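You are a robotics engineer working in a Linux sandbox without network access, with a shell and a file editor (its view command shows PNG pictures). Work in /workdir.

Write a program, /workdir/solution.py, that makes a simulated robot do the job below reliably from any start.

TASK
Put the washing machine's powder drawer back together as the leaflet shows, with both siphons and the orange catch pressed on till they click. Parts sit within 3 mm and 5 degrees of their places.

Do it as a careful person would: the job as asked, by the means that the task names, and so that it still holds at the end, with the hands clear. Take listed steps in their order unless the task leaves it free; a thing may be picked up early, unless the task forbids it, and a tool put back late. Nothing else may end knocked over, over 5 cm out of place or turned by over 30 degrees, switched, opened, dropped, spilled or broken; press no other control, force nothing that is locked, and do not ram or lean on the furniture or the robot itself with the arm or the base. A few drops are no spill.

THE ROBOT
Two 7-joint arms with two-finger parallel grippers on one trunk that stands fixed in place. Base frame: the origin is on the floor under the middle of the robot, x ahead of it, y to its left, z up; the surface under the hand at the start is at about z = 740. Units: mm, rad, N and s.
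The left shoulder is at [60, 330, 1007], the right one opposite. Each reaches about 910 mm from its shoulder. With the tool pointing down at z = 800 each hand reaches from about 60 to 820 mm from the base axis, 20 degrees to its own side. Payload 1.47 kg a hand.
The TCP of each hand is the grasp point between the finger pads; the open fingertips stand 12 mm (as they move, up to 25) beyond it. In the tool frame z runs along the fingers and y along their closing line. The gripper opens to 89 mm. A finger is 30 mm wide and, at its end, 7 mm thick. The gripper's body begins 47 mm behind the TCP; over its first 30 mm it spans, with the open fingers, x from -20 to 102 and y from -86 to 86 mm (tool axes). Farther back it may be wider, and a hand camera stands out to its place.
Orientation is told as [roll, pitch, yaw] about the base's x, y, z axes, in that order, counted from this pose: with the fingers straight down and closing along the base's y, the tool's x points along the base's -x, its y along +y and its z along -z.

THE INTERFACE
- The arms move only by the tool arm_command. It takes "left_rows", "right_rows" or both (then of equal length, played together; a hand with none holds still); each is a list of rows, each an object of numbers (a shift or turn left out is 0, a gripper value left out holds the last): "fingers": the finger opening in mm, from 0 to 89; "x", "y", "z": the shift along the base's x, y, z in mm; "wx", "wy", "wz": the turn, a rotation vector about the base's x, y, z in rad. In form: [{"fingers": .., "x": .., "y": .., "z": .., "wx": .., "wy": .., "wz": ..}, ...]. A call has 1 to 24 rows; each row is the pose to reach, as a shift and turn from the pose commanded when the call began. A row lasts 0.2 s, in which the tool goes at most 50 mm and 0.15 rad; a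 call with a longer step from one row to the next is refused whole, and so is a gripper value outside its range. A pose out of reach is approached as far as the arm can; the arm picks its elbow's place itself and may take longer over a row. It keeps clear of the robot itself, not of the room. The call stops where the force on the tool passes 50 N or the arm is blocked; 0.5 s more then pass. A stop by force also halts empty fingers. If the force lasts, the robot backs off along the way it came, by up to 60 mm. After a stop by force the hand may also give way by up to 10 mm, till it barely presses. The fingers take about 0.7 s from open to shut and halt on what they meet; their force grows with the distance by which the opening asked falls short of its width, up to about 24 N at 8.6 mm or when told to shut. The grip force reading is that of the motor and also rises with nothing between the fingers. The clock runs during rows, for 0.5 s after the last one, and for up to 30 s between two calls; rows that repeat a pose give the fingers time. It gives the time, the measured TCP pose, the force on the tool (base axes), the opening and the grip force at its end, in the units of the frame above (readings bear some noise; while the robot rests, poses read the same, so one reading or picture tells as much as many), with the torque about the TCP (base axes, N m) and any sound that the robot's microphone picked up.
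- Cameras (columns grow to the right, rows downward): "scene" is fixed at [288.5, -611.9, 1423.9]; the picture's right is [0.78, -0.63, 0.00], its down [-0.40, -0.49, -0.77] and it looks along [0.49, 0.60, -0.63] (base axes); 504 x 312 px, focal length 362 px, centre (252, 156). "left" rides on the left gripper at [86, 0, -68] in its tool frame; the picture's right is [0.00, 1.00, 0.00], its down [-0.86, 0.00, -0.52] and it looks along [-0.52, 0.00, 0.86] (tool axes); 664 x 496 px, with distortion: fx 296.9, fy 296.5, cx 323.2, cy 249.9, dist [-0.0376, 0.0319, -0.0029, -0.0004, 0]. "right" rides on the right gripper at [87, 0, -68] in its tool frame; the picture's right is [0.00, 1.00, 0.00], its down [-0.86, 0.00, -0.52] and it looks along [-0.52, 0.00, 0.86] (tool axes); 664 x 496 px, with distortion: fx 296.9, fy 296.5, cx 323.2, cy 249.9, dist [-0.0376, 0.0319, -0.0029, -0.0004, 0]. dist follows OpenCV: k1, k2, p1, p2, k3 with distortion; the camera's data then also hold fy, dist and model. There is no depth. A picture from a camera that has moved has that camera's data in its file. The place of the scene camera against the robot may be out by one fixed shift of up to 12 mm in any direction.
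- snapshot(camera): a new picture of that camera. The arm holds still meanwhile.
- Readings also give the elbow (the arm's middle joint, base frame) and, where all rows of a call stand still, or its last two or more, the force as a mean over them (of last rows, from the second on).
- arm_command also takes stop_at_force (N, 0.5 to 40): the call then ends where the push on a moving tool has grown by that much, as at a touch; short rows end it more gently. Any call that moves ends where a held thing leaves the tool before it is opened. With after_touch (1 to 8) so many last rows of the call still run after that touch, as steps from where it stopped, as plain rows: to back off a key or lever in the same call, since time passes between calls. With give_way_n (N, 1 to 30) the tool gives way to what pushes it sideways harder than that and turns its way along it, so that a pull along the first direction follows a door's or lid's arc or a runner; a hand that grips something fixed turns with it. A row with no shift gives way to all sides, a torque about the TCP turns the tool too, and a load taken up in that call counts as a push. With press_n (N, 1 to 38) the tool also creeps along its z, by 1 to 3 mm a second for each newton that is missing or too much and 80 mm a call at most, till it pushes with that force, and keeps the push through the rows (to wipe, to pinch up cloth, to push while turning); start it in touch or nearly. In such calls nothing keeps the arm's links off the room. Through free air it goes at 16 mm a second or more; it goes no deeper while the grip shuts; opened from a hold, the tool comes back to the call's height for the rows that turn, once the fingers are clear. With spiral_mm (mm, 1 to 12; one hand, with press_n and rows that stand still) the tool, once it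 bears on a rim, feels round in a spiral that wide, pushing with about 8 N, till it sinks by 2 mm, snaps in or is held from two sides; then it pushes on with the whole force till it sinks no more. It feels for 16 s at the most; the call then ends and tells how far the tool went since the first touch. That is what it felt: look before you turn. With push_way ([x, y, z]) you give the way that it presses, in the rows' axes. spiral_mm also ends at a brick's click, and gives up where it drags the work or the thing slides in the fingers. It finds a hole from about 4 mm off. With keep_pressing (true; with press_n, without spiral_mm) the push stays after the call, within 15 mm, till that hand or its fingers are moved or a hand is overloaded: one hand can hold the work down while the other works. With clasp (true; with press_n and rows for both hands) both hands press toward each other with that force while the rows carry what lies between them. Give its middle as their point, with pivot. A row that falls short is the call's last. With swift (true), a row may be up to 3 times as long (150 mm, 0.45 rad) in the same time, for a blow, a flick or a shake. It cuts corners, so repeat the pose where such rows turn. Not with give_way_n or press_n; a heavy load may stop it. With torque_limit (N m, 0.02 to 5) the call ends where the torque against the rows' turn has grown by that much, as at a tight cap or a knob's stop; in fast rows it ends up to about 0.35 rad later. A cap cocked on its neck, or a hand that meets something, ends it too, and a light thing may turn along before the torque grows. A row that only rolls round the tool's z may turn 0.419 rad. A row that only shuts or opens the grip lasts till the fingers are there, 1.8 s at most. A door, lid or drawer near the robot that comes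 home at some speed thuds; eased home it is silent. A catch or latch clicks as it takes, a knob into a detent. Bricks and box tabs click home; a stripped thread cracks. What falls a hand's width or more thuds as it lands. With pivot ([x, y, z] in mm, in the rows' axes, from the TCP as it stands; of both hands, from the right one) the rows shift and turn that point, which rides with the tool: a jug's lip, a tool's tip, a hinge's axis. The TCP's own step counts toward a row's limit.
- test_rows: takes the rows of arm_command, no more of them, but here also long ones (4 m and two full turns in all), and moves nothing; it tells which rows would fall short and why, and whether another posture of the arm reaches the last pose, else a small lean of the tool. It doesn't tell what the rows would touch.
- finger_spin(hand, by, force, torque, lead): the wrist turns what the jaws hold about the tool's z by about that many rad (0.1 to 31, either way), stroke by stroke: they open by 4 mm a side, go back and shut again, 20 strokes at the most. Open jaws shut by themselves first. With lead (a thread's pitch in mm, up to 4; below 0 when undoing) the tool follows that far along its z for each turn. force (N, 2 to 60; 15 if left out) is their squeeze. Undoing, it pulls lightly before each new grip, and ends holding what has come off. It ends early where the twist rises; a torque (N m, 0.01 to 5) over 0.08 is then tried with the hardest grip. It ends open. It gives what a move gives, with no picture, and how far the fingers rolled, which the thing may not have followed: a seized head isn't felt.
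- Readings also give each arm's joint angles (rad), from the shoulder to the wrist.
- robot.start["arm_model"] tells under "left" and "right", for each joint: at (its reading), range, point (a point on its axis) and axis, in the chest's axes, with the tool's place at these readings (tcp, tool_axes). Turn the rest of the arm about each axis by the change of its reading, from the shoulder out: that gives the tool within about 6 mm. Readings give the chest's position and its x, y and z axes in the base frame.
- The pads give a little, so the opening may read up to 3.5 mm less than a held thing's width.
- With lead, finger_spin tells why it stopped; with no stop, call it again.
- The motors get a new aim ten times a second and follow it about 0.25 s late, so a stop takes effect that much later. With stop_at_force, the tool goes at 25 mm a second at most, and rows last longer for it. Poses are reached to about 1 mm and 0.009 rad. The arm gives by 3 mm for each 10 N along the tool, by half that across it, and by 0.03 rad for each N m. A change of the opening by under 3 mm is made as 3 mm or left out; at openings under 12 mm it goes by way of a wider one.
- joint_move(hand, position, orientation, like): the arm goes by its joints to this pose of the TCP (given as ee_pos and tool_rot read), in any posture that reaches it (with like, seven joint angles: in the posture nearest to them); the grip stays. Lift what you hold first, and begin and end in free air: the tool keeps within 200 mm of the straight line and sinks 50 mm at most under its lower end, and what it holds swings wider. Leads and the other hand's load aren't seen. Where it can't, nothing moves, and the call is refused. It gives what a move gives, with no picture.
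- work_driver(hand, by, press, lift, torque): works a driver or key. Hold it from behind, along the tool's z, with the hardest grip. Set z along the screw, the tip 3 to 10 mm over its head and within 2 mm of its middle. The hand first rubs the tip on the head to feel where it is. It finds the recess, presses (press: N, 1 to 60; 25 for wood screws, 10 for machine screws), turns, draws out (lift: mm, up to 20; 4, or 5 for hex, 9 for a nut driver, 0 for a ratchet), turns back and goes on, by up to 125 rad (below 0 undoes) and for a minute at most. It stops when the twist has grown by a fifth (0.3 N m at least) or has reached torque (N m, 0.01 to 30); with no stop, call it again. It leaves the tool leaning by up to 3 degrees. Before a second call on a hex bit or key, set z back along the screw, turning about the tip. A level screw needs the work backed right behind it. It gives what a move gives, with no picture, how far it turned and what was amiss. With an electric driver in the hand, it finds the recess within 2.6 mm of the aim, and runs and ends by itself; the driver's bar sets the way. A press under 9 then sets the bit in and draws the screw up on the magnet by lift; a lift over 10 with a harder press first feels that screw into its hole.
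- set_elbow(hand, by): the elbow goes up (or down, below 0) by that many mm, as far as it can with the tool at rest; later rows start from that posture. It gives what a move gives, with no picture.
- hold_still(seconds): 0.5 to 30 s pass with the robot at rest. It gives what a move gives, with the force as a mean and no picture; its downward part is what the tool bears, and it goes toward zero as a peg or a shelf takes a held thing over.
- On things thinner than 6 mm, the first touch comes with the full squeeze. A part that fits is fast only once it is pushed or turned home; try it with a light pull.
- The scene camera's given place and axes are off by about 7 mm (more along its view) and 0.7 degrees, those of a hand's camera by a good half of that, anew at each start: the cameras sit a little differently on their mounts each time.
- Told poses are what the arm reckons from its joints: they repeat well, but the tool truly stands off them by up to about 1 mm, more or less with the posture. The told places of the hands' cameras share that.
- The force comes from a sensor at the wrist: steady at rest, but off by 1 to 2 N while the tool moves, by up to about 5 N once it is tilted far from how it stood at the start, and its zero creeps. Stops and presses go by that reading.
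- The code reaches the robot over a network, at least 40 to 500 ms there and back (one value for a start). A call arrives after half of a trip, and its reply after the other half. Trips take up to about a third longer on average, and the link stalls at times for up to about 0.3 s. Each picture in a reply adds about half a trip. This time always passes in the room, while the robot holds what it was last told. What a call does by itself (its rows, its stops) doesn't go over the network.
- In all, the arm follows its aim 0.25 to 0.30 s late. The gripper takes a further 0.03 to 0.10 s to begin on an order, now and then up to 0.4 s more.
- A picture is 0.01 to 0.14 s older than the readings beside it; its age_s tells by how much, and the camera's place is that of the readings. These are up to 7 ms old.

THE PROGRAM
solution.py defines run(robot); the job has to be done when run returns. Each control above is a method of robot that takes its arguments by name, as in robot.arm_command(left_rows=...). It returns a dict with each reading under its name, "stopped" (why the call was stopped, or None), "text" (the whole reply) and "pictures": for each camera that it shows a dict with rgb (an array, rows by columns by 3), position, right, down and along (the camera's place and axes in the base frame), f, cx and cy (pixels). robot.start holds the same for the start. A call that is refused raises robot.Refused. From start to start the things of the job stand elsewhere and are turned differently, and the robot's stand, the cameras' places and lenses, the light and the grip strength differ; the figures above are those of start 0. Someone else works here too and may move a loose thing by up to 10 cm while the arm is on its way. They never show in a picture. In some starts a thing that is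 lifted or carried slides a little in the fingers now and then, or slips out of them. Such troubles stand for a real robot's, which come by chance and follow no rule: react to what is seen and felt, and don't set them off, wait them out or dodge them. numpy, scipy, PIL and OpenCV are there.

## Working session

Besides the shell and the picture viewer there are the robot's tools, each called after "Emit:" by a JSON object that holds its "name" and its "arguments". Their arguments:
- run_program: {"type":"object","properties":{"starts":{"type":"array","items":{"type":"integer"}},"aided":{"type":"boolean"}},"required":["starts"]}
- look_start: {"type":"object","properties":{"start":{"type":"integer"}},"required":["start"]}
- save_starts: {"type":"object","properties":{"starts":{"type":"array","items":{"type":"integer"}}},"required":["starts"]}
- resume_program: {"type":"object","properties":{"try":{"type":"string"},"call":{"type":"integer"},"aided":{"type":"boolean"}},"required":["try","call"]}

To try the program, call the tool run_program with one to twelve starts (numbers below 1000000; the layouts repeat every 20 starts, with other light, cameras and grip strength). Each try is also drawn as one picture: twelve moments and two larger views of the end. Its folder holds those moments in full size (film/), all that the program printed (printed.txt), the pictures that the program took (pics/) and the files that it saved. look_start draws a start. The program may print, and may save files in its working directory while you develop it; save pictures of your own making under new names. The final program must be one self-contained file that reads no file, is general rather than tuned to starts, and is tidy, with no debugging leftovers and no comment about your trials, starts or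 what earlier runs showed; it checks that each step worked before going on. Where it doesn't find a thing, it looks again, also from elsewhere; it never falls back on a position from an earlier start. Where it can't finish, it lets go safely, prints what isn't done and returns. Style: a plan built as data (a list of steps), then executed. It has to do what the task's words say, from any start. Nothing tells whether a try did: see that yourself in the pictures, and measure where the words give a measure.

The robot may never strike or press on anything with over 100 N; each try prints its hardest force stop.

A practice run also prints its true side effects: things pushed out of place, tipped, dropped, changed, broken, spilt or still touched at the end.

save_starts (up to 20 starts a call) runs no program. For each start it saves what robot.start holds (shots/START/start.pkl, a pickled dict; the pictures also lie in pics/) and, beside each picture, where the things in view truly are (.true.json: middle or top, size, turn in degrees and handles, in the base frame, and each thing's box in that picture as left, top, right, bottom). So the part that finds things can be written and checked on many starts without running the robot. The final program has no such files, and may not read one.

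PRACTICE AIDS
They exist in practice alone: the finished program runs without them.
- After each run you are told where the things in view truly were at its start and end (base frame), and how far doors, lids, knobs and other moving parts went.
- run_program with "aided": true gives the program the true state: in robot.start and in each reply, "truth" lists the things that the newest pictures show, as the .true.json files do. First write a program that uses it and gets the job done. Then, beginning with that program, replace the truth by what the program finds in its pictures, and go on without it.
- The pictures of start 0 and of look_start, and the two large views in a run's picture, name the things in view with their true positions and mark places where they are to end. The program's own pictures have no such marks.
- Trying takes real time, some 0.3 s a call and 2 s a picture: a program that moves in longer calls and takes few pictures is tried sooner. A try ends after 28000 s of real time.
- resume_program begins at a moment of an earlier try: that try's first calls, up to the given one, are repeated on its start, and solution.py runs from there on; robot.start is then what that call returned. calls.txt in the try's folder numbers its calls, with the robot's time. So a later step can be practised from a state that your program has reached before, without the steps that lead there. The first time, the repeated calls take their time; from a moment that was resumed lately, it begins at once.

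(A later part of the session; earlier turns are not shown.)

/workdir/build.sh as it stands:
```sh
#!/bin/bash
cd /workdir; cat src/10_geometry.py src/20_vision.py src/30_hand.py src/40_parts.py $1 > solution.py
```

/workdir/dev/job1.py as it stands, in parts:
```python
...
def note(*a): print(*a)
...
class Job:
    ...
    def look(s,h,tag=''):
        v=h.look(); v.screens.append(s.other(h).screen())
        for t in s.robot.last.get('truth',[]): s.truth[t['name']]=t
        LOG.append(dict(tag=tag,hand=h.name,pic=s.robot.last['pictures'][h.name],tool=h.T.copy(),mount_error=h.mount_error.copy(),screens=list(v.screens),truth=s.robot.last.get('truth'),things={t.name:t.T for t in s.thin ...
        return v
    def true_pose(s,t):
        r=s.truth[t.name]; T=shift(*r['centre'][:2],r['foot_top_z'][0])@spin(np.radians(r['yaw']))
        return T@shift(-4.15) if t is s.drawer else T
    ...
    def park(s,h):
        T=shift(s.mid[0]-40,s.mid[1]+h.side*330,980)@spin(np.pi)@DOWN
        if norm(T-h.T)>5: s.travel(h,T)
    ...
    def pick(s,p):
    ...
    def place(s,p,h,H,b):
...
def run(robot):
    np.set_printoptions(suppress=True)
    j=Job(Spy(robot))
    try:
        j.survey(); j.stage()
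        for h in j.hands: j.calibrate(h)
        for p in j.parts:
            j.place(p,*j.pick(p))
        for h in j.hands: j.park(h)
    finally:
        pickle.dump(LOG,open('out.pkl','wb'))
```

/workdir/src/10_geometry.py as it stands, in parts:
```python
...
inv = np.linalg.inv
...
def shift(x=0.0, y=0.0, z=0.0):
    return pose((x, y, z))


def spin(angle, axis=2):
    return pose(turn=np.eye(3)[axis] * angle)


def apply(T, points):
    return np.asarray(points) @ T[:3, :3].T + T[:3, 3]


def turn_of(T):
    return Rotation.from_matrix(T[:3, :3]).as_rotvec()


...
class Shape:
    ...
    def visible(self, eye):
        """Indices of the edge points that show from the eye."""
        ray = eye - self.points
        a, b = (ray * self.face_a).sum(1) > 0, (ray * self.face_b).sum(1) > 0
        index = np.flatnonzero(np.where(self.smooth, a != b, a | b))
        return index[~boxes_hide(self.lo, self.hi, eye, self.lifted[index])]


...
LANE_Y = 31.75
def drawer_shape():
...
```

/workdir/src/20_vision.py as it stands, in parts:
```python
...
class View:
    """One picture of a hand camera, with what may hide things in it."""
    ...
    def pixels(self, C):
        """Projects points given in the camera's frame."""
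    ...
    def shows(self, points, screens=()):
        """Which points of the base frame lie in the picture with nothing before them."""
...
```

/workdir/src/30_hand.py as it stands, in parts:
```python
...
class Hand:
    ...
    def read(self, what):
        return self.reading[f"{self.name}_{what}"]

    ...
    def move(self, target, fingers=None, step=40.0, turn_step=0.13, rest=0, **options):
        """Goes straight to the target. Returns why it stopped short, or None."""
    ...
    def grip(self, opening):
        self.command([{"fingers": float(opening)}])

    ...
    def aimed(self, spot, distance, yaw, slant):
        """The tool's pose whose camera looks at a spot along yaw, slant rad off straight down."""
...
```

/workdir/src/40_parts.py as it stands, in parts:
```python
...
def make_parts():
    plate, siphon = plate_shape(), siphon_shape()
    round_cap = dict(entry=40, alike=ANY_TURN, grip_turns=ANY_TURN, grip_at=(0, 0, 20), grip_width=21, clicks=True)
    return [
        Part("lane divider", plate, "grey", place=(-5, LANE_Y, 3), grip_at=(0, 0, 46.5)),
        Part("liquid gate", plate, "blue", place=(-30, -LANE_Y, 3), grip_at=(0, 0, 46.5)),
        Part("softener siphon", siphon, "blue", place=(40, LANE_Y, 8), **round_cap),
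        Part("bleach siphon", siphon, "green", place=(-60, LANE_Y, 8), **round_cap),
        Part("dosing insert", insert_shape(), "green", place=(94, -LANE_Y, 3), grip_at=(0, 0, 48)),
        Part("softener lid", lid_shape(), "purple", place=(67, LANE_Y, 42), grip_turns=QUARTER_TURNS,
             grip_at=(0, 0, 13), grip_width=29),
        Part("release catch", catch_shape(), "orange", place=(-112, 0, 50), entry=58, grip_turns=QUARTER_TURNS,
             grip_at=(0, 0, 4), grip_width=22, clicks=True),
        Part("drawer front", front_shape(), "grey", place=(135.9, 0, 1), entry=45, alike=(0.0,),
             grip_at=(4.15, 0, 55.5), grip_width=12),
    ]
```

View /workdir/runs/009_start4/film.png

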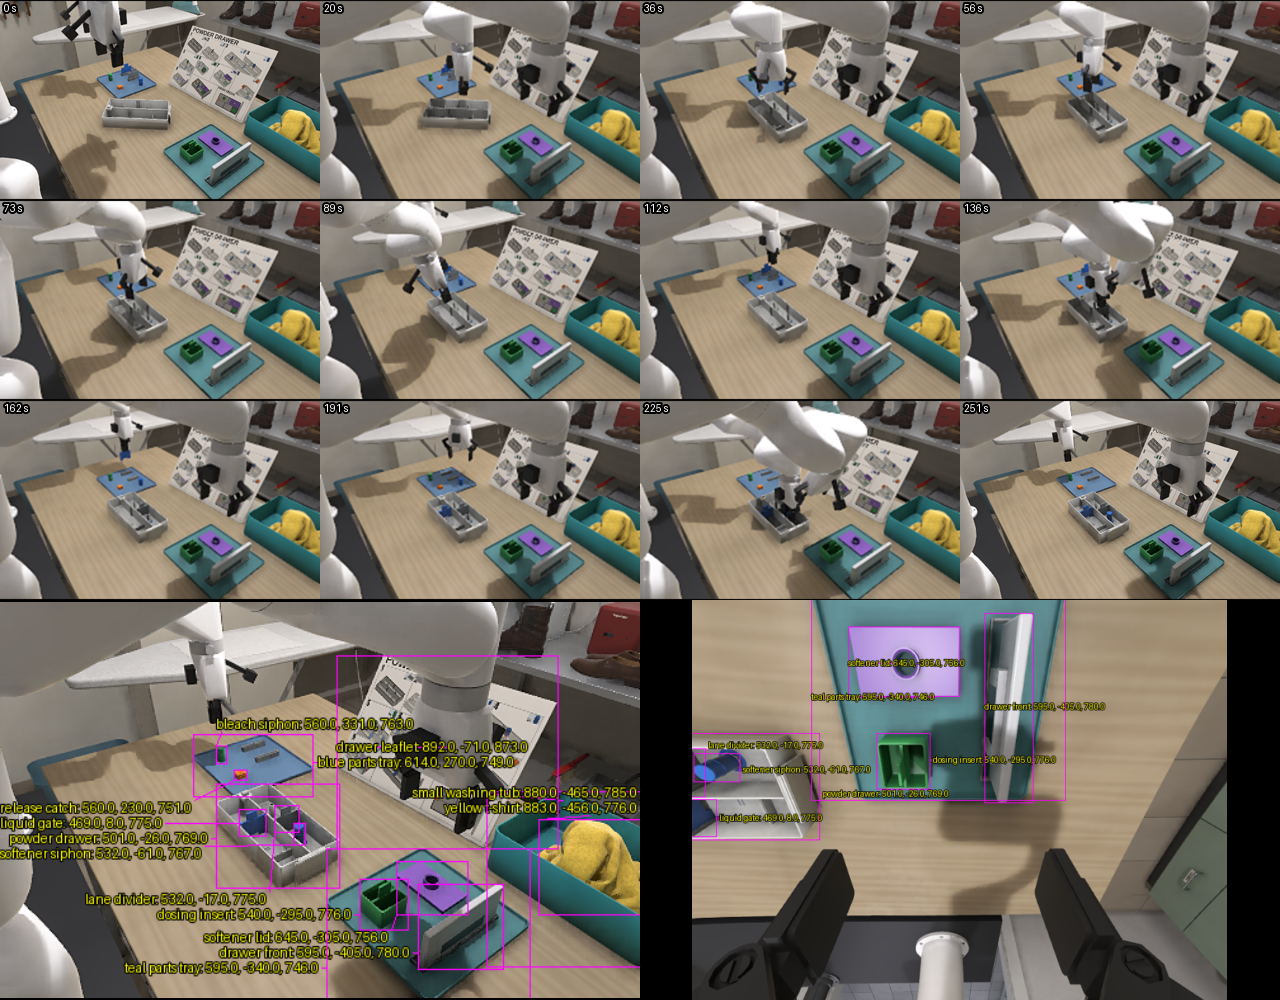

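```bash
cd /workdir; python3 - <<'E'
s=open('dev/job1.py').read()
s=s.replace("""        for p in j.parts:
            j.place(p,*j.pick(p))
""","""        for p in j.parts:
            for k in range(3):
                try:
                    j.place(p,*j.pick(p)); break
                except (Trouble,StopIteration,TypeError) as e:
                    note('TROUBLE',p.name,repr(e)[:150],[h.T[:3,3].round() for h in j.hands],'call',j.robot.n)
                    for h in j.hands:
                        h.grip(min(89,h.opening+14)); T=h.T.copy(); T[2,3]=max(T[2,3],900); h.move(T); j.park(h)
                    for h in j.hands:
                        h.move(h.aimed((520,j.mid[1]+150*h.side,740),400,np.pi,.25),fingers=89,rest=1); j.look(h,'again'); j.park(h)
                    note('   NOW',j.truth[p.name]); p.T=j.true_pose(p)
                    if j.truth[p.name]['tilt']>8: break
""")
s=s.replace("(-5, LANE_Y, 3)","(-5, LANE_Y, 4)")
open('dev/job1.py','w').write(s)
s=open('src/40_parts.py').read()
s=s.replace("LANE_Y, 3)","LANE_Y, 4)")
open('src/40_parts.py','w').write(s)
E
./build.sh dev/job1.py
```

```text
(no output)
```

Emit:
{"name": "run_program", "arguments": {"starts": [4,2,3], "aided": true}}

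```text
start 4: the program ran to its end; ended at 422 s after 291 calls; force stops 0; side effects: none; picture: runs/010_start4/film.png
truly, at the start (base frame, mm): powder drawer middle [509.0, -16.0, 769.0], turned -40.0 degrees; liquid gate middle [660.0, 340.0, 775.0], turned -90.0 degrees; lane divider middle [660.0, 270.0, 775.0], turned -90.0 degrees; dosing insert middle [540.0, -295.0, 776.0], turned -90.0 degrees; softener lid middle [645.0, -305.0, 756.0], turned -90.0 degrees; drawer front middle [595.0, -405.0, 780.0], turned -90.0 degrees; softener siphon middle [660.0, 200.0, 763.0], turned -90.0 degrees; bleach siphon middle [560.0, 330.0, 763.0], turned -90.0 degrees; release catch middle [560.0, 230.0, 751.0], turned -90.0 degrees; blue parts tray middle [615.0, 270.0, 749.0], turned -90.0 degrees
truly, at the end (base frame, mm): powder drawer middle [500.0, -21.0, 769.0], turned -88.0 degrees; liquid gate middle [467.0, 12.0, 775.0], turned -88.0 degrees; lane divider middle [531.0, -11.0, 775.0], turned -88.0 degrees; dosing insert middle [496.0, -203.0, 779.0], turned -90.0 degrees; softener lid middle [533.0, -83.0, 795.0], turned -88.0 degrees; drawer front middle [505.0, -152.0, 778.0], turned -88.0 degrees; softener siphon middle [533.0, -56.0, 767.0], turned -69.0 degrees; bleach siphon middle [530.0, 44.0, 767.0], turned -88.0 degrees; release catch middle [496.0, 95.0, 797.0], turned -88.0 degrees; teal parts tray middle [595.0, -340.0, 746.0], turned -90.0 degrees; blue parts tray middle [615.0, 270.0, 749.0], turned -90.0 degrees; yellow t-shirt middle [883.0, -456.0, 776.0], its own corners (two of the hem, then the upper outer ends) [[804.0, -460.0, 745.0], [876.0, -452.0, 745.0], [932.0, -554.0, 745.0], [828.0, -379.0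, 745.0]], the middle of its top edge [967.0, -479.0, 749.0], 21% lying open; small washing tub middle [880.0, -465.0, 785.0], turned -90.0 degrees; drawer leaflet middle [892.0, -71.0, 873.0], turned -85.0 degrees
45.7
    above 0.83 [ 0.52 -0.8  -0.84] [ 0.02  0.08 -0.08]
    grip z 772.6 [0.1, -0.3, 0.5] 20.0 []
    gripped 0.93 [ 1.04 -0.   -1.8 ] [-0.15  2.38  0.51]
    drawer own 0.67 [ 0.68 -1.68 -0.07] [-0.13  0.08  0.06]
    own 0.88 [ 1.32 -0.   -2.31] [-0.17  4.06  0.51]
    drawer other 0.79 [-0.4   1.28  0.34] [-0.08 -0.21 -0.01]
    other 0.0 [ 0. -0.  0.] [0. 0. 0.]
    both 0.88 [ 1.32 -0.   -2.31] [-0.17  4.06  0.51]
    truth hover [-112.8    1.    80. ] [813.0, 827.0] 0 1
    drawer entry 0.66 [-0.05 -0.11 -0.29] [-0.07  0.08  0.04] off [ 0.66  0.64 -0.58] [-0.12 -0.1   0.1 ]
    entry 0.89 [ 0.03  0.   -0.06] [ 0.11 -0.15 -0.11]
    down to 54 at 4.0 z 820.9 [0.6, -0.4, 0.4] 20.0 []
    down to 53.5 at 4.1 z 821.0 [0.5, -0.4, 0.2] 20.0 []
    down to 47 at 3.5 z 820.4 [-0.5, 0.0, 1.4] 20.0 ["stopped in row 5 (left hand): the force on the tool changed by as much as was asked; the commanded pose now lies on the row's line, as far along as th"]
    press at 1.2 z 818.1 [-6.2, 3.9, 27.6] 20.0 ['heard: snap']
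    open z 818.2 [-0.1, 0.0, 0.2] 36.5 []
    drawer after 0.47 [ 1.45 -1.56 -2.37] [ 0.04  0.12 -0.15]
    result 0.9 [0.25 2.32 1.73] [ 1.94  0.33 -0.04]
    truth done [-111.9    1.1   57. ] [790.0, 804.0] -1 0
drawer front seen 0.83 [-0.7   0.35 -1.5 ] [-0.08  0.17 -0.11] tilt 0 call 265 t 383.7
    above 0.79 [-0.13  1.08 -0.31] [-0.01  0.33 -0.19]
    grip z 824.1 [0.4, -0.1, 0.2] 11.6 []
    gripped 0.8 [-0.2   0.12 -0.46] [-0.05 -0.19 -0.18]
    drawer own 0.7 [0.29 2.68 0.1 ] [-0.03 -0.18  0.27]
    own 0.78 [-0.02  0.08 -0.6 ] [-0.06 -0.07 -0.09]
    drawer other 0.67 [1.02 0.78 2.71] [ 0.   -0.53  0.11]
    other 0.64 [-2.74  1.1   3.6 ] [0.84 0.13 0.46]
    both 0.6 [-2.68 -0.37  3.14] [0.57 0.25 0.02]
    truth hover [137.   -6.6  92. ] [796.0, 868.0] -1 0
    drawer entry 0.71 [-0.03 -0.14  0.13] [-0.11 -0.13 -0.04] off [ 0.19 -0.36  0.28] [-0.08  0.23 -0.37]
    entry 0.82 [ 2.11  0.38 -3.  ] [-0.15 -0.69 -0.15]
    down to 37 at 36.2 z 857.8 [0.2, 0.3, -0.9] 11.6 []
    down to 4.5 at 3.1 z 824.7 [-0.1, 0.0, -0.9] 11.6 []
    down to -2 at 0.3 z 821.9 [0.0, -0.6, 0.8] 11.6 ["stopped in row 7 (right hand): the force on the tool changed by as much as was asked; the commanded pose now lies on the row's line, as far along as t"]
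    open z 821.9 [0.5, 0.0, 0.5] 25.9 []
    drawer after 0.71 [-0.08  0.72  0.18] [ 0.05  0.25 -0.78]
    result 0.79 [0.18 3.32 2.84] [ 0.25 -0.24  0.97]
    truth done [135.2   0.4  38. ] [742.0, 814.0] 0 0

start 2: the program ran to its end; ended at 499 s after 286 calls; force stops 0; side effects: none; picture: runs/010_start2/film.png
truly, at the start (base frame, mm): powder drawer middle [619.0, -84.0, 769.0], turned -139.0 degrees; liquid gate middle [710.0, 290.0, 775.0], turned -90.0 degrees; lane divider middle [710.0, 220.0, 775.0], turned -90.0 degrees; dosing insert middle [592.0, -365.0, 776.0], turned -95.0 degrees; softener lid middle [695.0, -384.0, 756.0], turned -95.0 degrees; drawer front middle [636.0, -479.0, 780.0], turned -95.0 degrees; softener siphon middle [710.0, 150.0, 763.0], turned -90.0 degrees; bleach siphon middle [610.0, 280.0, 763.0], turned -90.0 degrees; release catch middle [579.0, 211.0, 751.0], turned 47.0 degrees; blue parts tray middle [665.0, 220.0, 749.0], turned -90.0 degrees
truly, at the end (base frame, mm): powder drawer middle [488.0, -88.0, 769.0], turned -91.0 degrees; liquid gate middle [457.0, -54.0, 775.0], turned -91.0 degrees; lane divider middle [520.0, -80.0, 775.0], turned -90.0 degrees; dosing insert middle [463.0, -178.0, 791.0], turned -91.0 degrees; softener lid middle [518.0, -152.0, 785.0], turned -91.0 degrees; drawer front middle [487.0, -219.0, 778.0], turned -91.0 degrees; softener siphon middle [520.0, -125.0, 767.0], turned -88.0 degrees; bleach siphon middle [521.0, -25.0, 767.0], turned -90.0 degrees; teal parts tray middle [642.0, -415.0, 746.0], turned -94.0 degrees; blue parts tray middle [670.0, 225.0, 749.0], turned -91.0 degrees; yellow t-shirt middle [933.0, -505.0, 776.0], its own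 corners (two of the hem, then the upper outer ends) [[854.0, -510.0, 745.0], [926.0, -502.0, 745.0], [983.0, -604.0, 745.0], [878.0, -429.0, 745.0]], the middle of its top edge [1018.0, -528.0, 749.0], 21% lying open; small washing tub middle [930.0, -515.0, 785.0], turned -90.0 degrees; drawer leaflet middle [910.0, -109.0, 873.0], turned -97.0 degrees
.85 [1.15 0.27 0.24] [ 0.06  0.02 -0.39]
    grip z 776.0 [-0.2, -0.6, 4.9] 19.9 []
    gripped 0.75 [ 2.89 -0.24 -2.17] [-0.24  1.9   0.51]
    drawer own 0.66 [-1.95 -0.03 -1.84] [ 0.29 -0.49 -1.52]
    own 0.85 [ 2.62  0.04 -2.21] [-0.13  3.52  0.38]
    drawer other 0.68 [ 1.3   2.67 -0.9 ] [ 0.78 -0.17  0.63]
    other 1.0 [-0.   -0.05 -0.64] [ 0.    0.28 -0.02]
    both 0.87 [ 1.9  -0.11 -0.81] [-0.1   1.26  0.37]
    truth hover [-109.8   -3.    80. ] [813.0, 827.0] 181 1
    drawer entry 0.69 [0.13 0.26 0.15] [ 0.08 -0.29  0.04] off [ 0.41 -0.39 -0.09] [-0.18 -0.07  0.32]
    entry 0.89 [ 1.15 -0.35 -1.91] [-0.11  2.99  0.35]
    down to 54 at 4.6 z 827.0 [0.3, -0.4, 0.5] 19.9 []
    down to 53.5 at 3.1 z 825.5 [0.1, -0.3, 0.3] 19.9 []
    down to 47 at 1.2 z 823.6 [-0.1, 0.1, 1.4] 19.9 ["stopped in row 7 (left hand): the force on the tool changed by as much as was asked; the commanded pose now lies on the row's line, as far along as th"]
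    press at -0.2 z 822.2 [-6.3, 4.5, 27.8] 19.9 ['heard: snap']
    open z 822.2 [0.3, -0.1, 0.1] 35.9 []
    drawer after 0.5 [ 1.73  1.02 -1.75] [-0.09 -0.07 -0.55]
    result 0.92 [-0.1  -1.43  1.63] [-3.95 -0.73 -0.09]
    truth done [-111.9   -0.    57. ] [790.0, 804.0] 180 0
drawer front seen 0.73 [ 2.27  1.23 -1.18] [0.04 0.18 1.21] tilt 0 call 260 t 453.3
    above 0.7 [ 2.35  1.42 -0.46] [0.18 0.42 1.05]
    grip z 823.8 [0.3, 0.1, 0.6] 12.0 []
    gripped 0.78 [ 0.87  1.97 -0.31] [ 1.66  0.25 -1.25]
    drawer own 0.61 [ 1.43 -0.41  3.98] [-0.27  0.36  1.66]
    own 0.71 [0.4  1.78 0.83] [ 1.73  0.75 -1.29]
    drawer other 0.61 [ 1.61  1.98 -2.24] [ 0.12 -0.23 -1.32]
    other 0.75 [ 0.78 -2.31 -2.45] [ 0.04 -0.52 -1.16]
    both 0.63 [ 1.08  1.84 -0.41] [ 1.53 -0.5  -1.36]
    truth hover [134.2  -2.7  94. ] [797.0, 870.0] 0 0
    drawer entry 0.69 [-0.    0.26  0.31] [ 0.05  0.17 -0.02] off [-0.47 -0.04  0.08] [-0.    0.18  0.08]
    entry 0.8 [-0.1   0.09 -0.14] [-0.27  0.68 -0.1 ]
    down to 37 at 36.2 z 858.4 [0.3, -0.4, -0.1] 11.6 []
    down to 4.5 at 3.6 z 825.8 [0.2, -0.4, 0.0] 11.6 []
    down to -2 at -0.5 z 821.7 [0.2, 0.0, 0.8] 11.6 ["stopped in row 7 (right hand): the force on the tool changed by as much as was asked; the commanded pose now lies on the row's line, as far along as t"]
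    open z 821.7 [0.2, 0.2, 0.7] 26.0 []
    drawer after 0.68 [-0.19 -0.1   0.49] [0.06 0.14 0.11]
    result 0.83 [0.26 0.46 0.74] [-0.08 -0.31 -0.03]
    truth done [135.1   1.3  38. ] [742.0, 814.0] 0 0

start 3: the program ran to its end; ended at 446 s after 301 calls; force stops 0; side effects: none; picture: runs/010_start3/film.png
truly, at the start (base frame, mm): powder drawer middle [648.0, -11.0, 769.0], turned 146.0 degrees; liquid gate middle [696.0, 406.0, 775.0], turned -79.0 degrees; lane divider middle [710.0, 337.0, 775.0], turned -79.0 degrees; dosing insert middle [594.0, -268.0, 776.0], turned -83.0 degrees; softener lid middle [699.0, -266.0, 756.0], turned -83.0 degrees; drawer front middle [661.0, -371.0, 780.0], turned -83.0 degrees; softener siphon middle [723.0, 269.0, 763.0], turned -79.0 degrees; bleach siphon middle [600.0, 377.0, 763.0], turned -79.0 degrees; release catch middle [594.0, 317.0, 751.0], turned -23.0 degrees; blue parts tray middle [665.0, 329.0, 749.0], turned -79.0 degrees
truly, at the end (base frame, mm): powder drawer middle [514.0, 22.0, 769.0], turned -91.0 degrees; liquid gate middle [483.0, 57.0, 775.0], turned -91.0 degrees; lane divider middle [545.0, 31.0, 775.0], turned -91.0 degrees; dosing insert middle [474.0, -64.0, 810.0], turned -91.0 degrees; softener lid middle [545.0, -42.0, 795.0], turned -91.0 degrees; drawer front middle [513.0, -109.0, 778.0], turned -91.0 degrees; softener siphon middle [545.0, -14.0, 767.0], turned -85.0 degrees; bleach siphon middle [546.0, 86.0, 767.0], turned -93.0 degrees; release catch middle [515.0, 138.0, 797.0], turned -90.0 degrees; teal parts tray middle [654.0, -306.0, 746.0], turned -83.0 degrees; blue parts tray middle [665.0, 329.0, 749.0], turned -79.0 degrees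; yellow t-shirt middle [933.0, -405.0, 776.0], its own corners (two of the hem, then the upper outer ends) [[854.0, -410.0, 745.0], [926.0, -402.0, 745.0], [983.0, -504.0, 745.0], [878.0, -329.0, 745.0]], the middle of its top edge [1017.0, -428.0, 749.0], 21% lying open; small washing tub middle [930.0, -415.0, 785.0], turned -90.0 degrees; drawer leaflet middle [921.0, -13.0, 873.0], turned -91.0 degrees
  above 0.82 [ 0.15  1.28 -0.18] [ 0.01  0.1  -0.84]
    grip z 773.7 [-0.4, -0.1, 0.2] 20.1 []
    gripped 0.86 [-0.49  0.    0.49] [-0.1  -0.32  0.04]
    drawer own 0.66 [-0.53  0.3   0.97] [-0.02 -0.08  0.27]
    own 0.94 [ 0.95  0.   -1.66] [-0.13  3.46  0.19]
    drawer other 0.77 [ 0.46 -0.34 -0.4 ] [-0.05 -0.17  0.13]
    other 0.0 [-0.  0.  0.] [-0.  0.  0.]
    both 0.94 [ 0.95  0.   -1.66] [-0.13  3.46  0.19]
    truth hover [-110.8    0.    78. ] [811.0, 825.0] -1 0
    drawer entry 0.65 [-0.14 -0.15  0.19] [ 0.01 -0.01  0.02] off [-0.35  0.06 -0.25] [-0.09  0.18  0.11]
    entry 0.96 [ 0.15  0.   -0.2 ] [ 0.03 -0.06 -0.  ]
    down to 54 at 4.3 z 822.3 [0.3, -1.1, 0.1] 20.1 []
    down to 53.5 at 4.3 z 822.3 [0.2, -0.6, 0.3] 20.1 []
    down to 47 at 3.2 z 821.2 [-0.5, -0.4, 1.5] 20.1 ["stopped in row 5 (left hand): the force on the tool changed by as much as was asked; the commanded pose now lies on the row's line, as far along as th"]
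    press at 1.5 z 819.5 [-5.0, 2.7, 26.9] 20.1 ['heard: snap']
    open z 819.5 [-0.3, -0.3, 0.1] 36.0 []
    drawer after 0.49 [ 0.92  0.81 -1.95] [ 0.45 -0.06  0.01]
    result 0.96 [0.13 2.95 1.76] [2.75 0.1  0.07]
    truth done [-111.8   -1.    57. ] [790.0, 804.0] 1 0
drawer front seen 0.83 [ 0.51  0.36 -1.27] [ 0.1  -0.33 -0.61] tilt 0 call 275 t 409.1
    above 0.81 [ 0.66  0.31 -1.18] [ 0.1  -0.41 -0.54]
    grip z 824.0 [-0.2, -0.2, 0.1] 12.1 []
    gripped 0.83 [-0.66  0.36  0.49] [ 1.2  -0.27 -0.15]
    drawer own 0.57 [0.31 1.52 0.66] [-0.2 -0.  -0.3]
    own 0.8 [-0.21  0.37 -0.44] [ 1.22 -1.74 -0.09]
    drawer other 0.52 [0.63 1.52 1.33] [ 0.07 -0.47  0.28]
    other 0.74 [-2.21 -0.79  1.64] [ 0.22  0.3  -0.12]
    both 0.71 [-2.08  0.12  1.93] [1.23 0.14 0.09]
    truth hover [135.2  -2.7  93. ] [797.0, 870.0] 1 1
    drawer entry 0.55 [-0.05 -0.31 -0.23] [-0.05 -0.04  0.02] off [-0.44  0.63  0.28] [ 0.1  -0.1  -0.27]
    entry 0.78 [ 0.52  0.18 -1.1 ] [ 0.32 -0.82 -0.16]
    down to 37 at 36.1 z 858.1 [-0.2, -0.1, -0.9] 11.6 []
    down to 4.5 at 3.3 z 825.3 [0.2, -0.3, 0.1] 11.6 []
    down to -2 at 2.5 z 824.5 [0.2, -0.4, 0.6] 11.6 ["stopped in row 6 (right hand): the force on the tool changed by as much as was asked; the commanded pose now lies on the row's line, as far along as t"]
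    open z 824.4 [-0.2, -0.4, -0.1] 26.0 []
    drawer after 0.59 [0.19 0.37 0.57] [-0.06  0.   -0.08]
    result 0.88 [0.65 1.95 2.27] [ 0.26 -0.12  0.16]
    truth done [135.1   1.3  38. ] [742.0, 814.0] 0 1
```

```bash
cd /workdir; for s in 4 2 3; do echo == $s; grep -n -E "TROUBLE|NOW|MOVED|!!|LIFT" runs/010_start$s/printed.txt | cut -c1-230; awk '/dosing insert seen/,/release catch seen/' runs/010_start$s/printed.txt | grep -E "seen|grip z|truth|down to|both|entry|result" | cut -c1-110; done
```

```text
== 4
86:   !! 194 heard: thud
87:   !! 194 stopped in row 8 (right hand): the held thing left the tool; the commanded pose is now the measured one
88:TROUBLE dosing insert Trouble('the right hand stopped: stopped in row 8 (right hand): the held thing left the tool; the commanded pose is now the measured one') [array([566., 312., 980.]), array([ 476., -132.,  904.])] call 194
89:   NOW {'name': 'dosing insert', 'centre': [496.0, -203.0, 779.0], 'size': [55.0, 59.0, 64.0], 'yaw': -90.0, 'tilt': 18, 'foot_top_z': [740.0, 818.0]}
dosing insert seen 0.81 [-0.5   0.75 -0.67] [ 0.09  0.1  -0.39] tilt 0 call 184 t 277.1
    grip z 816.9 [0.2, 0.1, 0.1] 4.1 []
softener lid seen 0.77 [0.02 1.08 0.04] [ 0.01 -0.09 -0.04] tilt 0 call 209 t 308.8
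    grip z 782.4 [0.5, 0.2, -0.2] 28.1 []
    both 0.76 [0.14 0.08 0.03] [-0.12 -0.    0.05]
    truth hover [67.7 30.9 75. ] [803.0, 828.0] 0 0
    drawer entry 0.77 [0.25 0.23 0.22] [ 0.05 -0.1   0.08] off [ 0.27 -0.52  0.04] [0.06 0.03 0.15]
    entry 0.71 [-0.01  0.12  0.  ] [ 0.23 -0.03  0.09]
    down to 46 at 4.2 z 824.6 [0.2, -0.2, 0.1] 28.1 []
    down to 45.5 at 3.5 z 823.9 [0.5, 0.4, -0.4] 28.1 []
    down to 39 at 0.5 z 820.9 [0.5, 0.0, 0.5] 28.1 ["stopped in row 7 (right hand): the force on the tool chan
    result 0.81 [0.37 0.03 0.99] [-0.26  0.19 -0.2 ]
    truth done [67.7 32.9 55. ] [783.0, 807.0] 0 0
release catch seen 0.89 [ 0.28 -0.66 -0.37] [-0.01  0.04 -0.06] tilt 0 call 237 t 345.7
== 2
dosing insert seen 0.6 [2.09 0.49 0.21] [0.23 0.37 0.95] tilt 0 call 181 t 326.9
    grip z 816.6 [-0.1, -0.1, 0.8] 4.0 []
    both 0.54 [ 1.16  2.23 -0.42] [ 1.03 -0.91 -1.38]
    truth hover [ 92.5 -35.5  96. ] [803.0, 868.0] 0 1
    drawer entry 0.37 [0.15 0.16 0.76] [-0.07  0.06  0.04] off [-0.74  0.5   0.75] [0.11 0.34 0.11]
    entry 0.82 [ 0.77  0.25 -1.35] [ 0.81 -0.3  -0.12]
    down to 42.0 at 45.7 z 862.9 [0.0, -0.1, 0.6] 4.0 ["stopped in row 6 (right hand): the force on the tool c
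    result 0.61 [ 0.09  1.08 18.52] [-4.58  0.11  0.19]
    truth done [ 92.6 -29.5  64. ] [760.0, 847.0] 0 41
softener lid seen 0.75 [3.25 1.58 0.97] [0.15 0.26 1.4 ] tilt 0 call 206 t 366.3
    grip z 781.8 [0.2, 0.1, 0.6] 27.9 []
    both 0.66 [ 1.9   2.27 -0.85] [ 0.37 -0.84  0.04]
    truth hover [64.2 34.  77. ] [805.0, 830.0] 1 1
    drawer entry 0.31 [-0.01 -0.35  0.38] [-0.02  0.08 -0.08] off [ 0.49 -0.11 -0.48] [-0.55  0.23  0.13]
    entry 0.64 [-0.03  0.2   0.02] [ 0.44 -0.18  0.23]
    down to 46 at 7.6 z 827.6 [0.8, 0.0, 1.0] 27.9 ["stopped in row 5 (right hand): the force on the tool chan
    result 0.68 [-0.43 -0.11 -0.88] [-0.13  0.02 -0.12]
    truth done [66.6 31.1 45. ] [742.0, 828.0] 0 31
release catch seen 0.87 [1.4  0.1  0.59] [ 0.02  0.02 -0.12] tilt 0 call 232 t 407.8
== 3
1:MOVED drawer [651.44 -13.32 740.  ] [  0.   0. 146.] [621.4   63.62 740.  ] [  0.   0. 145.]
dosing insert seen 0.8 [-0.39 -0.65 -1.41] [ 0.07  0.14 -0.81] tilt 0 call 193 t 301.2
    grip z 815.9 [-0.3, -0.3, 0.1] 4.1 []
    both 0.69 [-1.53 -0.26  4.88] [-0.27 -0.65  0.09]
    truth hover [ 93.1 -34.   92. ] [800.0, 864.0] 0 0
    drawer entry 0.54 [-0.16  0.55 -0.27] [-0.08  0.26  0.19] off [-0.09  0.26  0.03] [ 0.15 -0.12  0.01]
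    entry 0.84 [ 1.33  0.18 -0.59] [ 0.32  0.23 -0.01]
    down to 42.0 at 46.7 z 866.2 [-0.4, -0.1, 0.7] 4.1 ["stopped in row 6 (right hand): the force on the tool 
    result 0.51 [ 0.53  6.45 28.31] [-7.19 -0.15 -0.13]
    truth done [ 93.1 -36.   64. ] [761.0, 847.0] 0 37
softener lid seen 0.78 [-0.26  0.11 -0.88] [-0.04 -0.03 -0.3 ] tilt 0 call 219 t 335.4
    grip z 781.6 [-0.3, -0.1, -0.1] 28.1 []
    both 0.71 [-0.42 -0.28  0.37] [-0.   -0.18  0.09]
    truth hover [66.2 31.  75. ] [803.0, 827.0] 0 0
    drawer entry 0.7 [ 0.39 -0.08  0.21] [ 0.06 -0.04 -0.01] off [ 0.3  -0.05  0.62] [ 0.04  0.21 -0.3 ]
    entry 0.68 [ 0.12  0.13 -0.16] [0.24 0.1  0.07]
    down to 46 at 4.1 z 823.7 [0.2, 0.0, 0.2] 28.1 []
    down to 45.5 at 3.7 z 823.3 [-0.3, -0.2, 1.3] 28.1 []
    down to 39 at 1.1 z 820.7 [0.2, 0.0, 0.4] 28.1 ["stopped in row 7 (right hand): the force on the tool chan
    result 0.86 [0.74 1.99 2.14] [ 0.22 -0.66  0.57]
    truth done [68.2 32.  55. ] [783.0, 807.0] 0 0
release catch seen 0.84 [ 0.07  1.32 -0.58] [ 0.01  0.05 -0.55] tilt 0 call 247 t 370.6
```

```bash
cd /workdir; grep -E "stage|calib|wall" runs/010_start2/printed.txt runs/010_start3/printed.txt runs/010_start4/printed.txt; cat > dev/lib.py <<'E'
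import pickle,sys,numpy as np,cv2,types
src=''.join(open(f'/workdir/src/{f}').read() for f in('10_geometry.py','20_vision.py','30_hand.py','40_parts.py'))
exec(src)
np.set_printoptions(suppress=True,precision=2,linewidth=160)
def fmt(T): return f"{T[:3,3].round(2)} {np.degrees(turn_of(T)).round(2)}"
def load(run): return pickle.load(open(f'/workdir/runs/{run}/out.pkl','rb'))
def view_of(l,mount=None):
    v=View(l['pic'],types.SimpleNamespace(mount_error=l['mount_error'] if mount is None else mount,name=l['hand'])); v.screens=list(l['screens']); v.tool=l['tool']; return v
def truth_of(l,name):
    r=next((t for t in l['truth'] if t['name']==name),None)
    if r is None: return None
    T=shift(*r['centre'][:2],r['foot_top_z'][0])@spin(np.radians(r['yaw']))
    return T@shift(-4.15) if name=='powder drawer' else T
def overlay(v,items,scale=2,crop=None,gain=1):
    im=cv2.resize(np.clip(v.rgb*float(gain),0,255).astype(np.uint8),None,fx=scale,fy=scale,interpolation=cv2.INTER_CUBIC); allp=[]
    for shape,T,col,screens in items:
        M=inv(v.camera)@T; i=shape.visible(inv(M)[:3,3]); i=i[v.shows(apply(T,shape.lifted[i]),screens)]
        uv=(v.pixels(apply(M,shape.points[i]))+.5)*scale-.5; allp.append(uv)
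        for p in uv: cv2.circle(im,(int(p[0]*16),int(p[1]*16)),12,col,-1,cv2.LINE_AA,4)
    if crop=='auto':
        P=np.vstack(allp); a=np.maximum(P.min(0)-20,0).astype(int); b=(P.max(0)+20).astype(int); im=im[a[1]:b[1],a[0]:b[0]]
    elif crop: im=im[crop[1]*scale:crop[3]*scale,crop[0]*scale:crop[2]*scale]
    return im
def sheet(ims,path,cols=2):
    h=max(i.shape[0] for i in ims); w=max(i.shape[1] for i in ims); W=np.zeros((h*((len(ims)+cols-1)//cols),w*cols,3),np.uint8)
    for k,i in enumerate(ims): W[k//cols*h:k//cols*h+i.shape[0],k%cols*w:k%cols*w+i.shape[1]]=i
    cv2.imwrite(path,W[...,::-1])
E
cat > /tmp/a.py <<'E'
exec(open('/workdir/dev/lib.py').read())
D=drawer_shape(); ims=[]
for run in('010_start2','010_start3'):
    L=load(run)
    l=next(l for l in L if l['tag']=='entry dosing insert'); v=view_of(l)
    ims.append(overlay(v,[(D,l['things']['powder drawer'],(255,0,0),())],2,'auto'))
sheet(ims,'/tmp/o.png',1)
E
python3 /tmp/a.py
```

```text
runs/010_start2/printed.txt:stage right 0.5221875829206276 [-1.35  0.42 -8.93] [-0.17  0.85 -0.44]
runs/010_start2/printed.txt:wall 2.9
runs/010_start2/printed.txt:calib left 0.75 [ 3.85  3.33 -8.97] [ 0.06  0.28 -0.33] drawer [-1.05  0.56  0.47] [-0.02  0.04  0.02]
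runs/010_start2/printed.txt:calib right 0.48 [ 1.6   5.95 -7.22] [-0.58  0.04 -1.49] drawer [-0.59 -0.2   0.64] [-0.02 -0.09  1.52]
runs/010_start3/printed.txt:stage left 0.7083773738584915 [-2.66 -1.18  2.17] [-0.18 -0.09  0.36]
runs/010_start3/printed.txt:wall 2.7
runs/010_start3/printed.txt:calib left 0.74 [0.77 0.97 3.56] [-0.24 -0.06  0.22] drawer [-1.06  0.58 -0.57] [-0.01  0.14 -0.07]
runs/010_start3/printed.txt:calib right 0.75 [1.29 1.93 0.79] [-0.02  0.07 -0.45] drawer [-0.18  0.3  -1.37] [ 0.01  0.1  -0.04]
runs/010_start4/printed.txt:stage left 0.5371556483165545 [-0.15  1.24 -5.78] [-0.36  0.58 -0.71]
runs/010_start4/printed.txt:wall 2.7
runs/010_start4/printed.txt:calib left 0.71 [ 1.46  0.56 -6.91] [ 0.02  0.08 -0.39] drawer [ 0.24 -0.6  -0.52] [-0.02  0.06 -0.31]
runs/010_start4/printed.txt:calib right 0.72 [3.7  0.26 1.61] [-0.1   0.31  0.25] drawer [-0.36  0.59 -0.39] [-0.01  0.12 -0.37]
```

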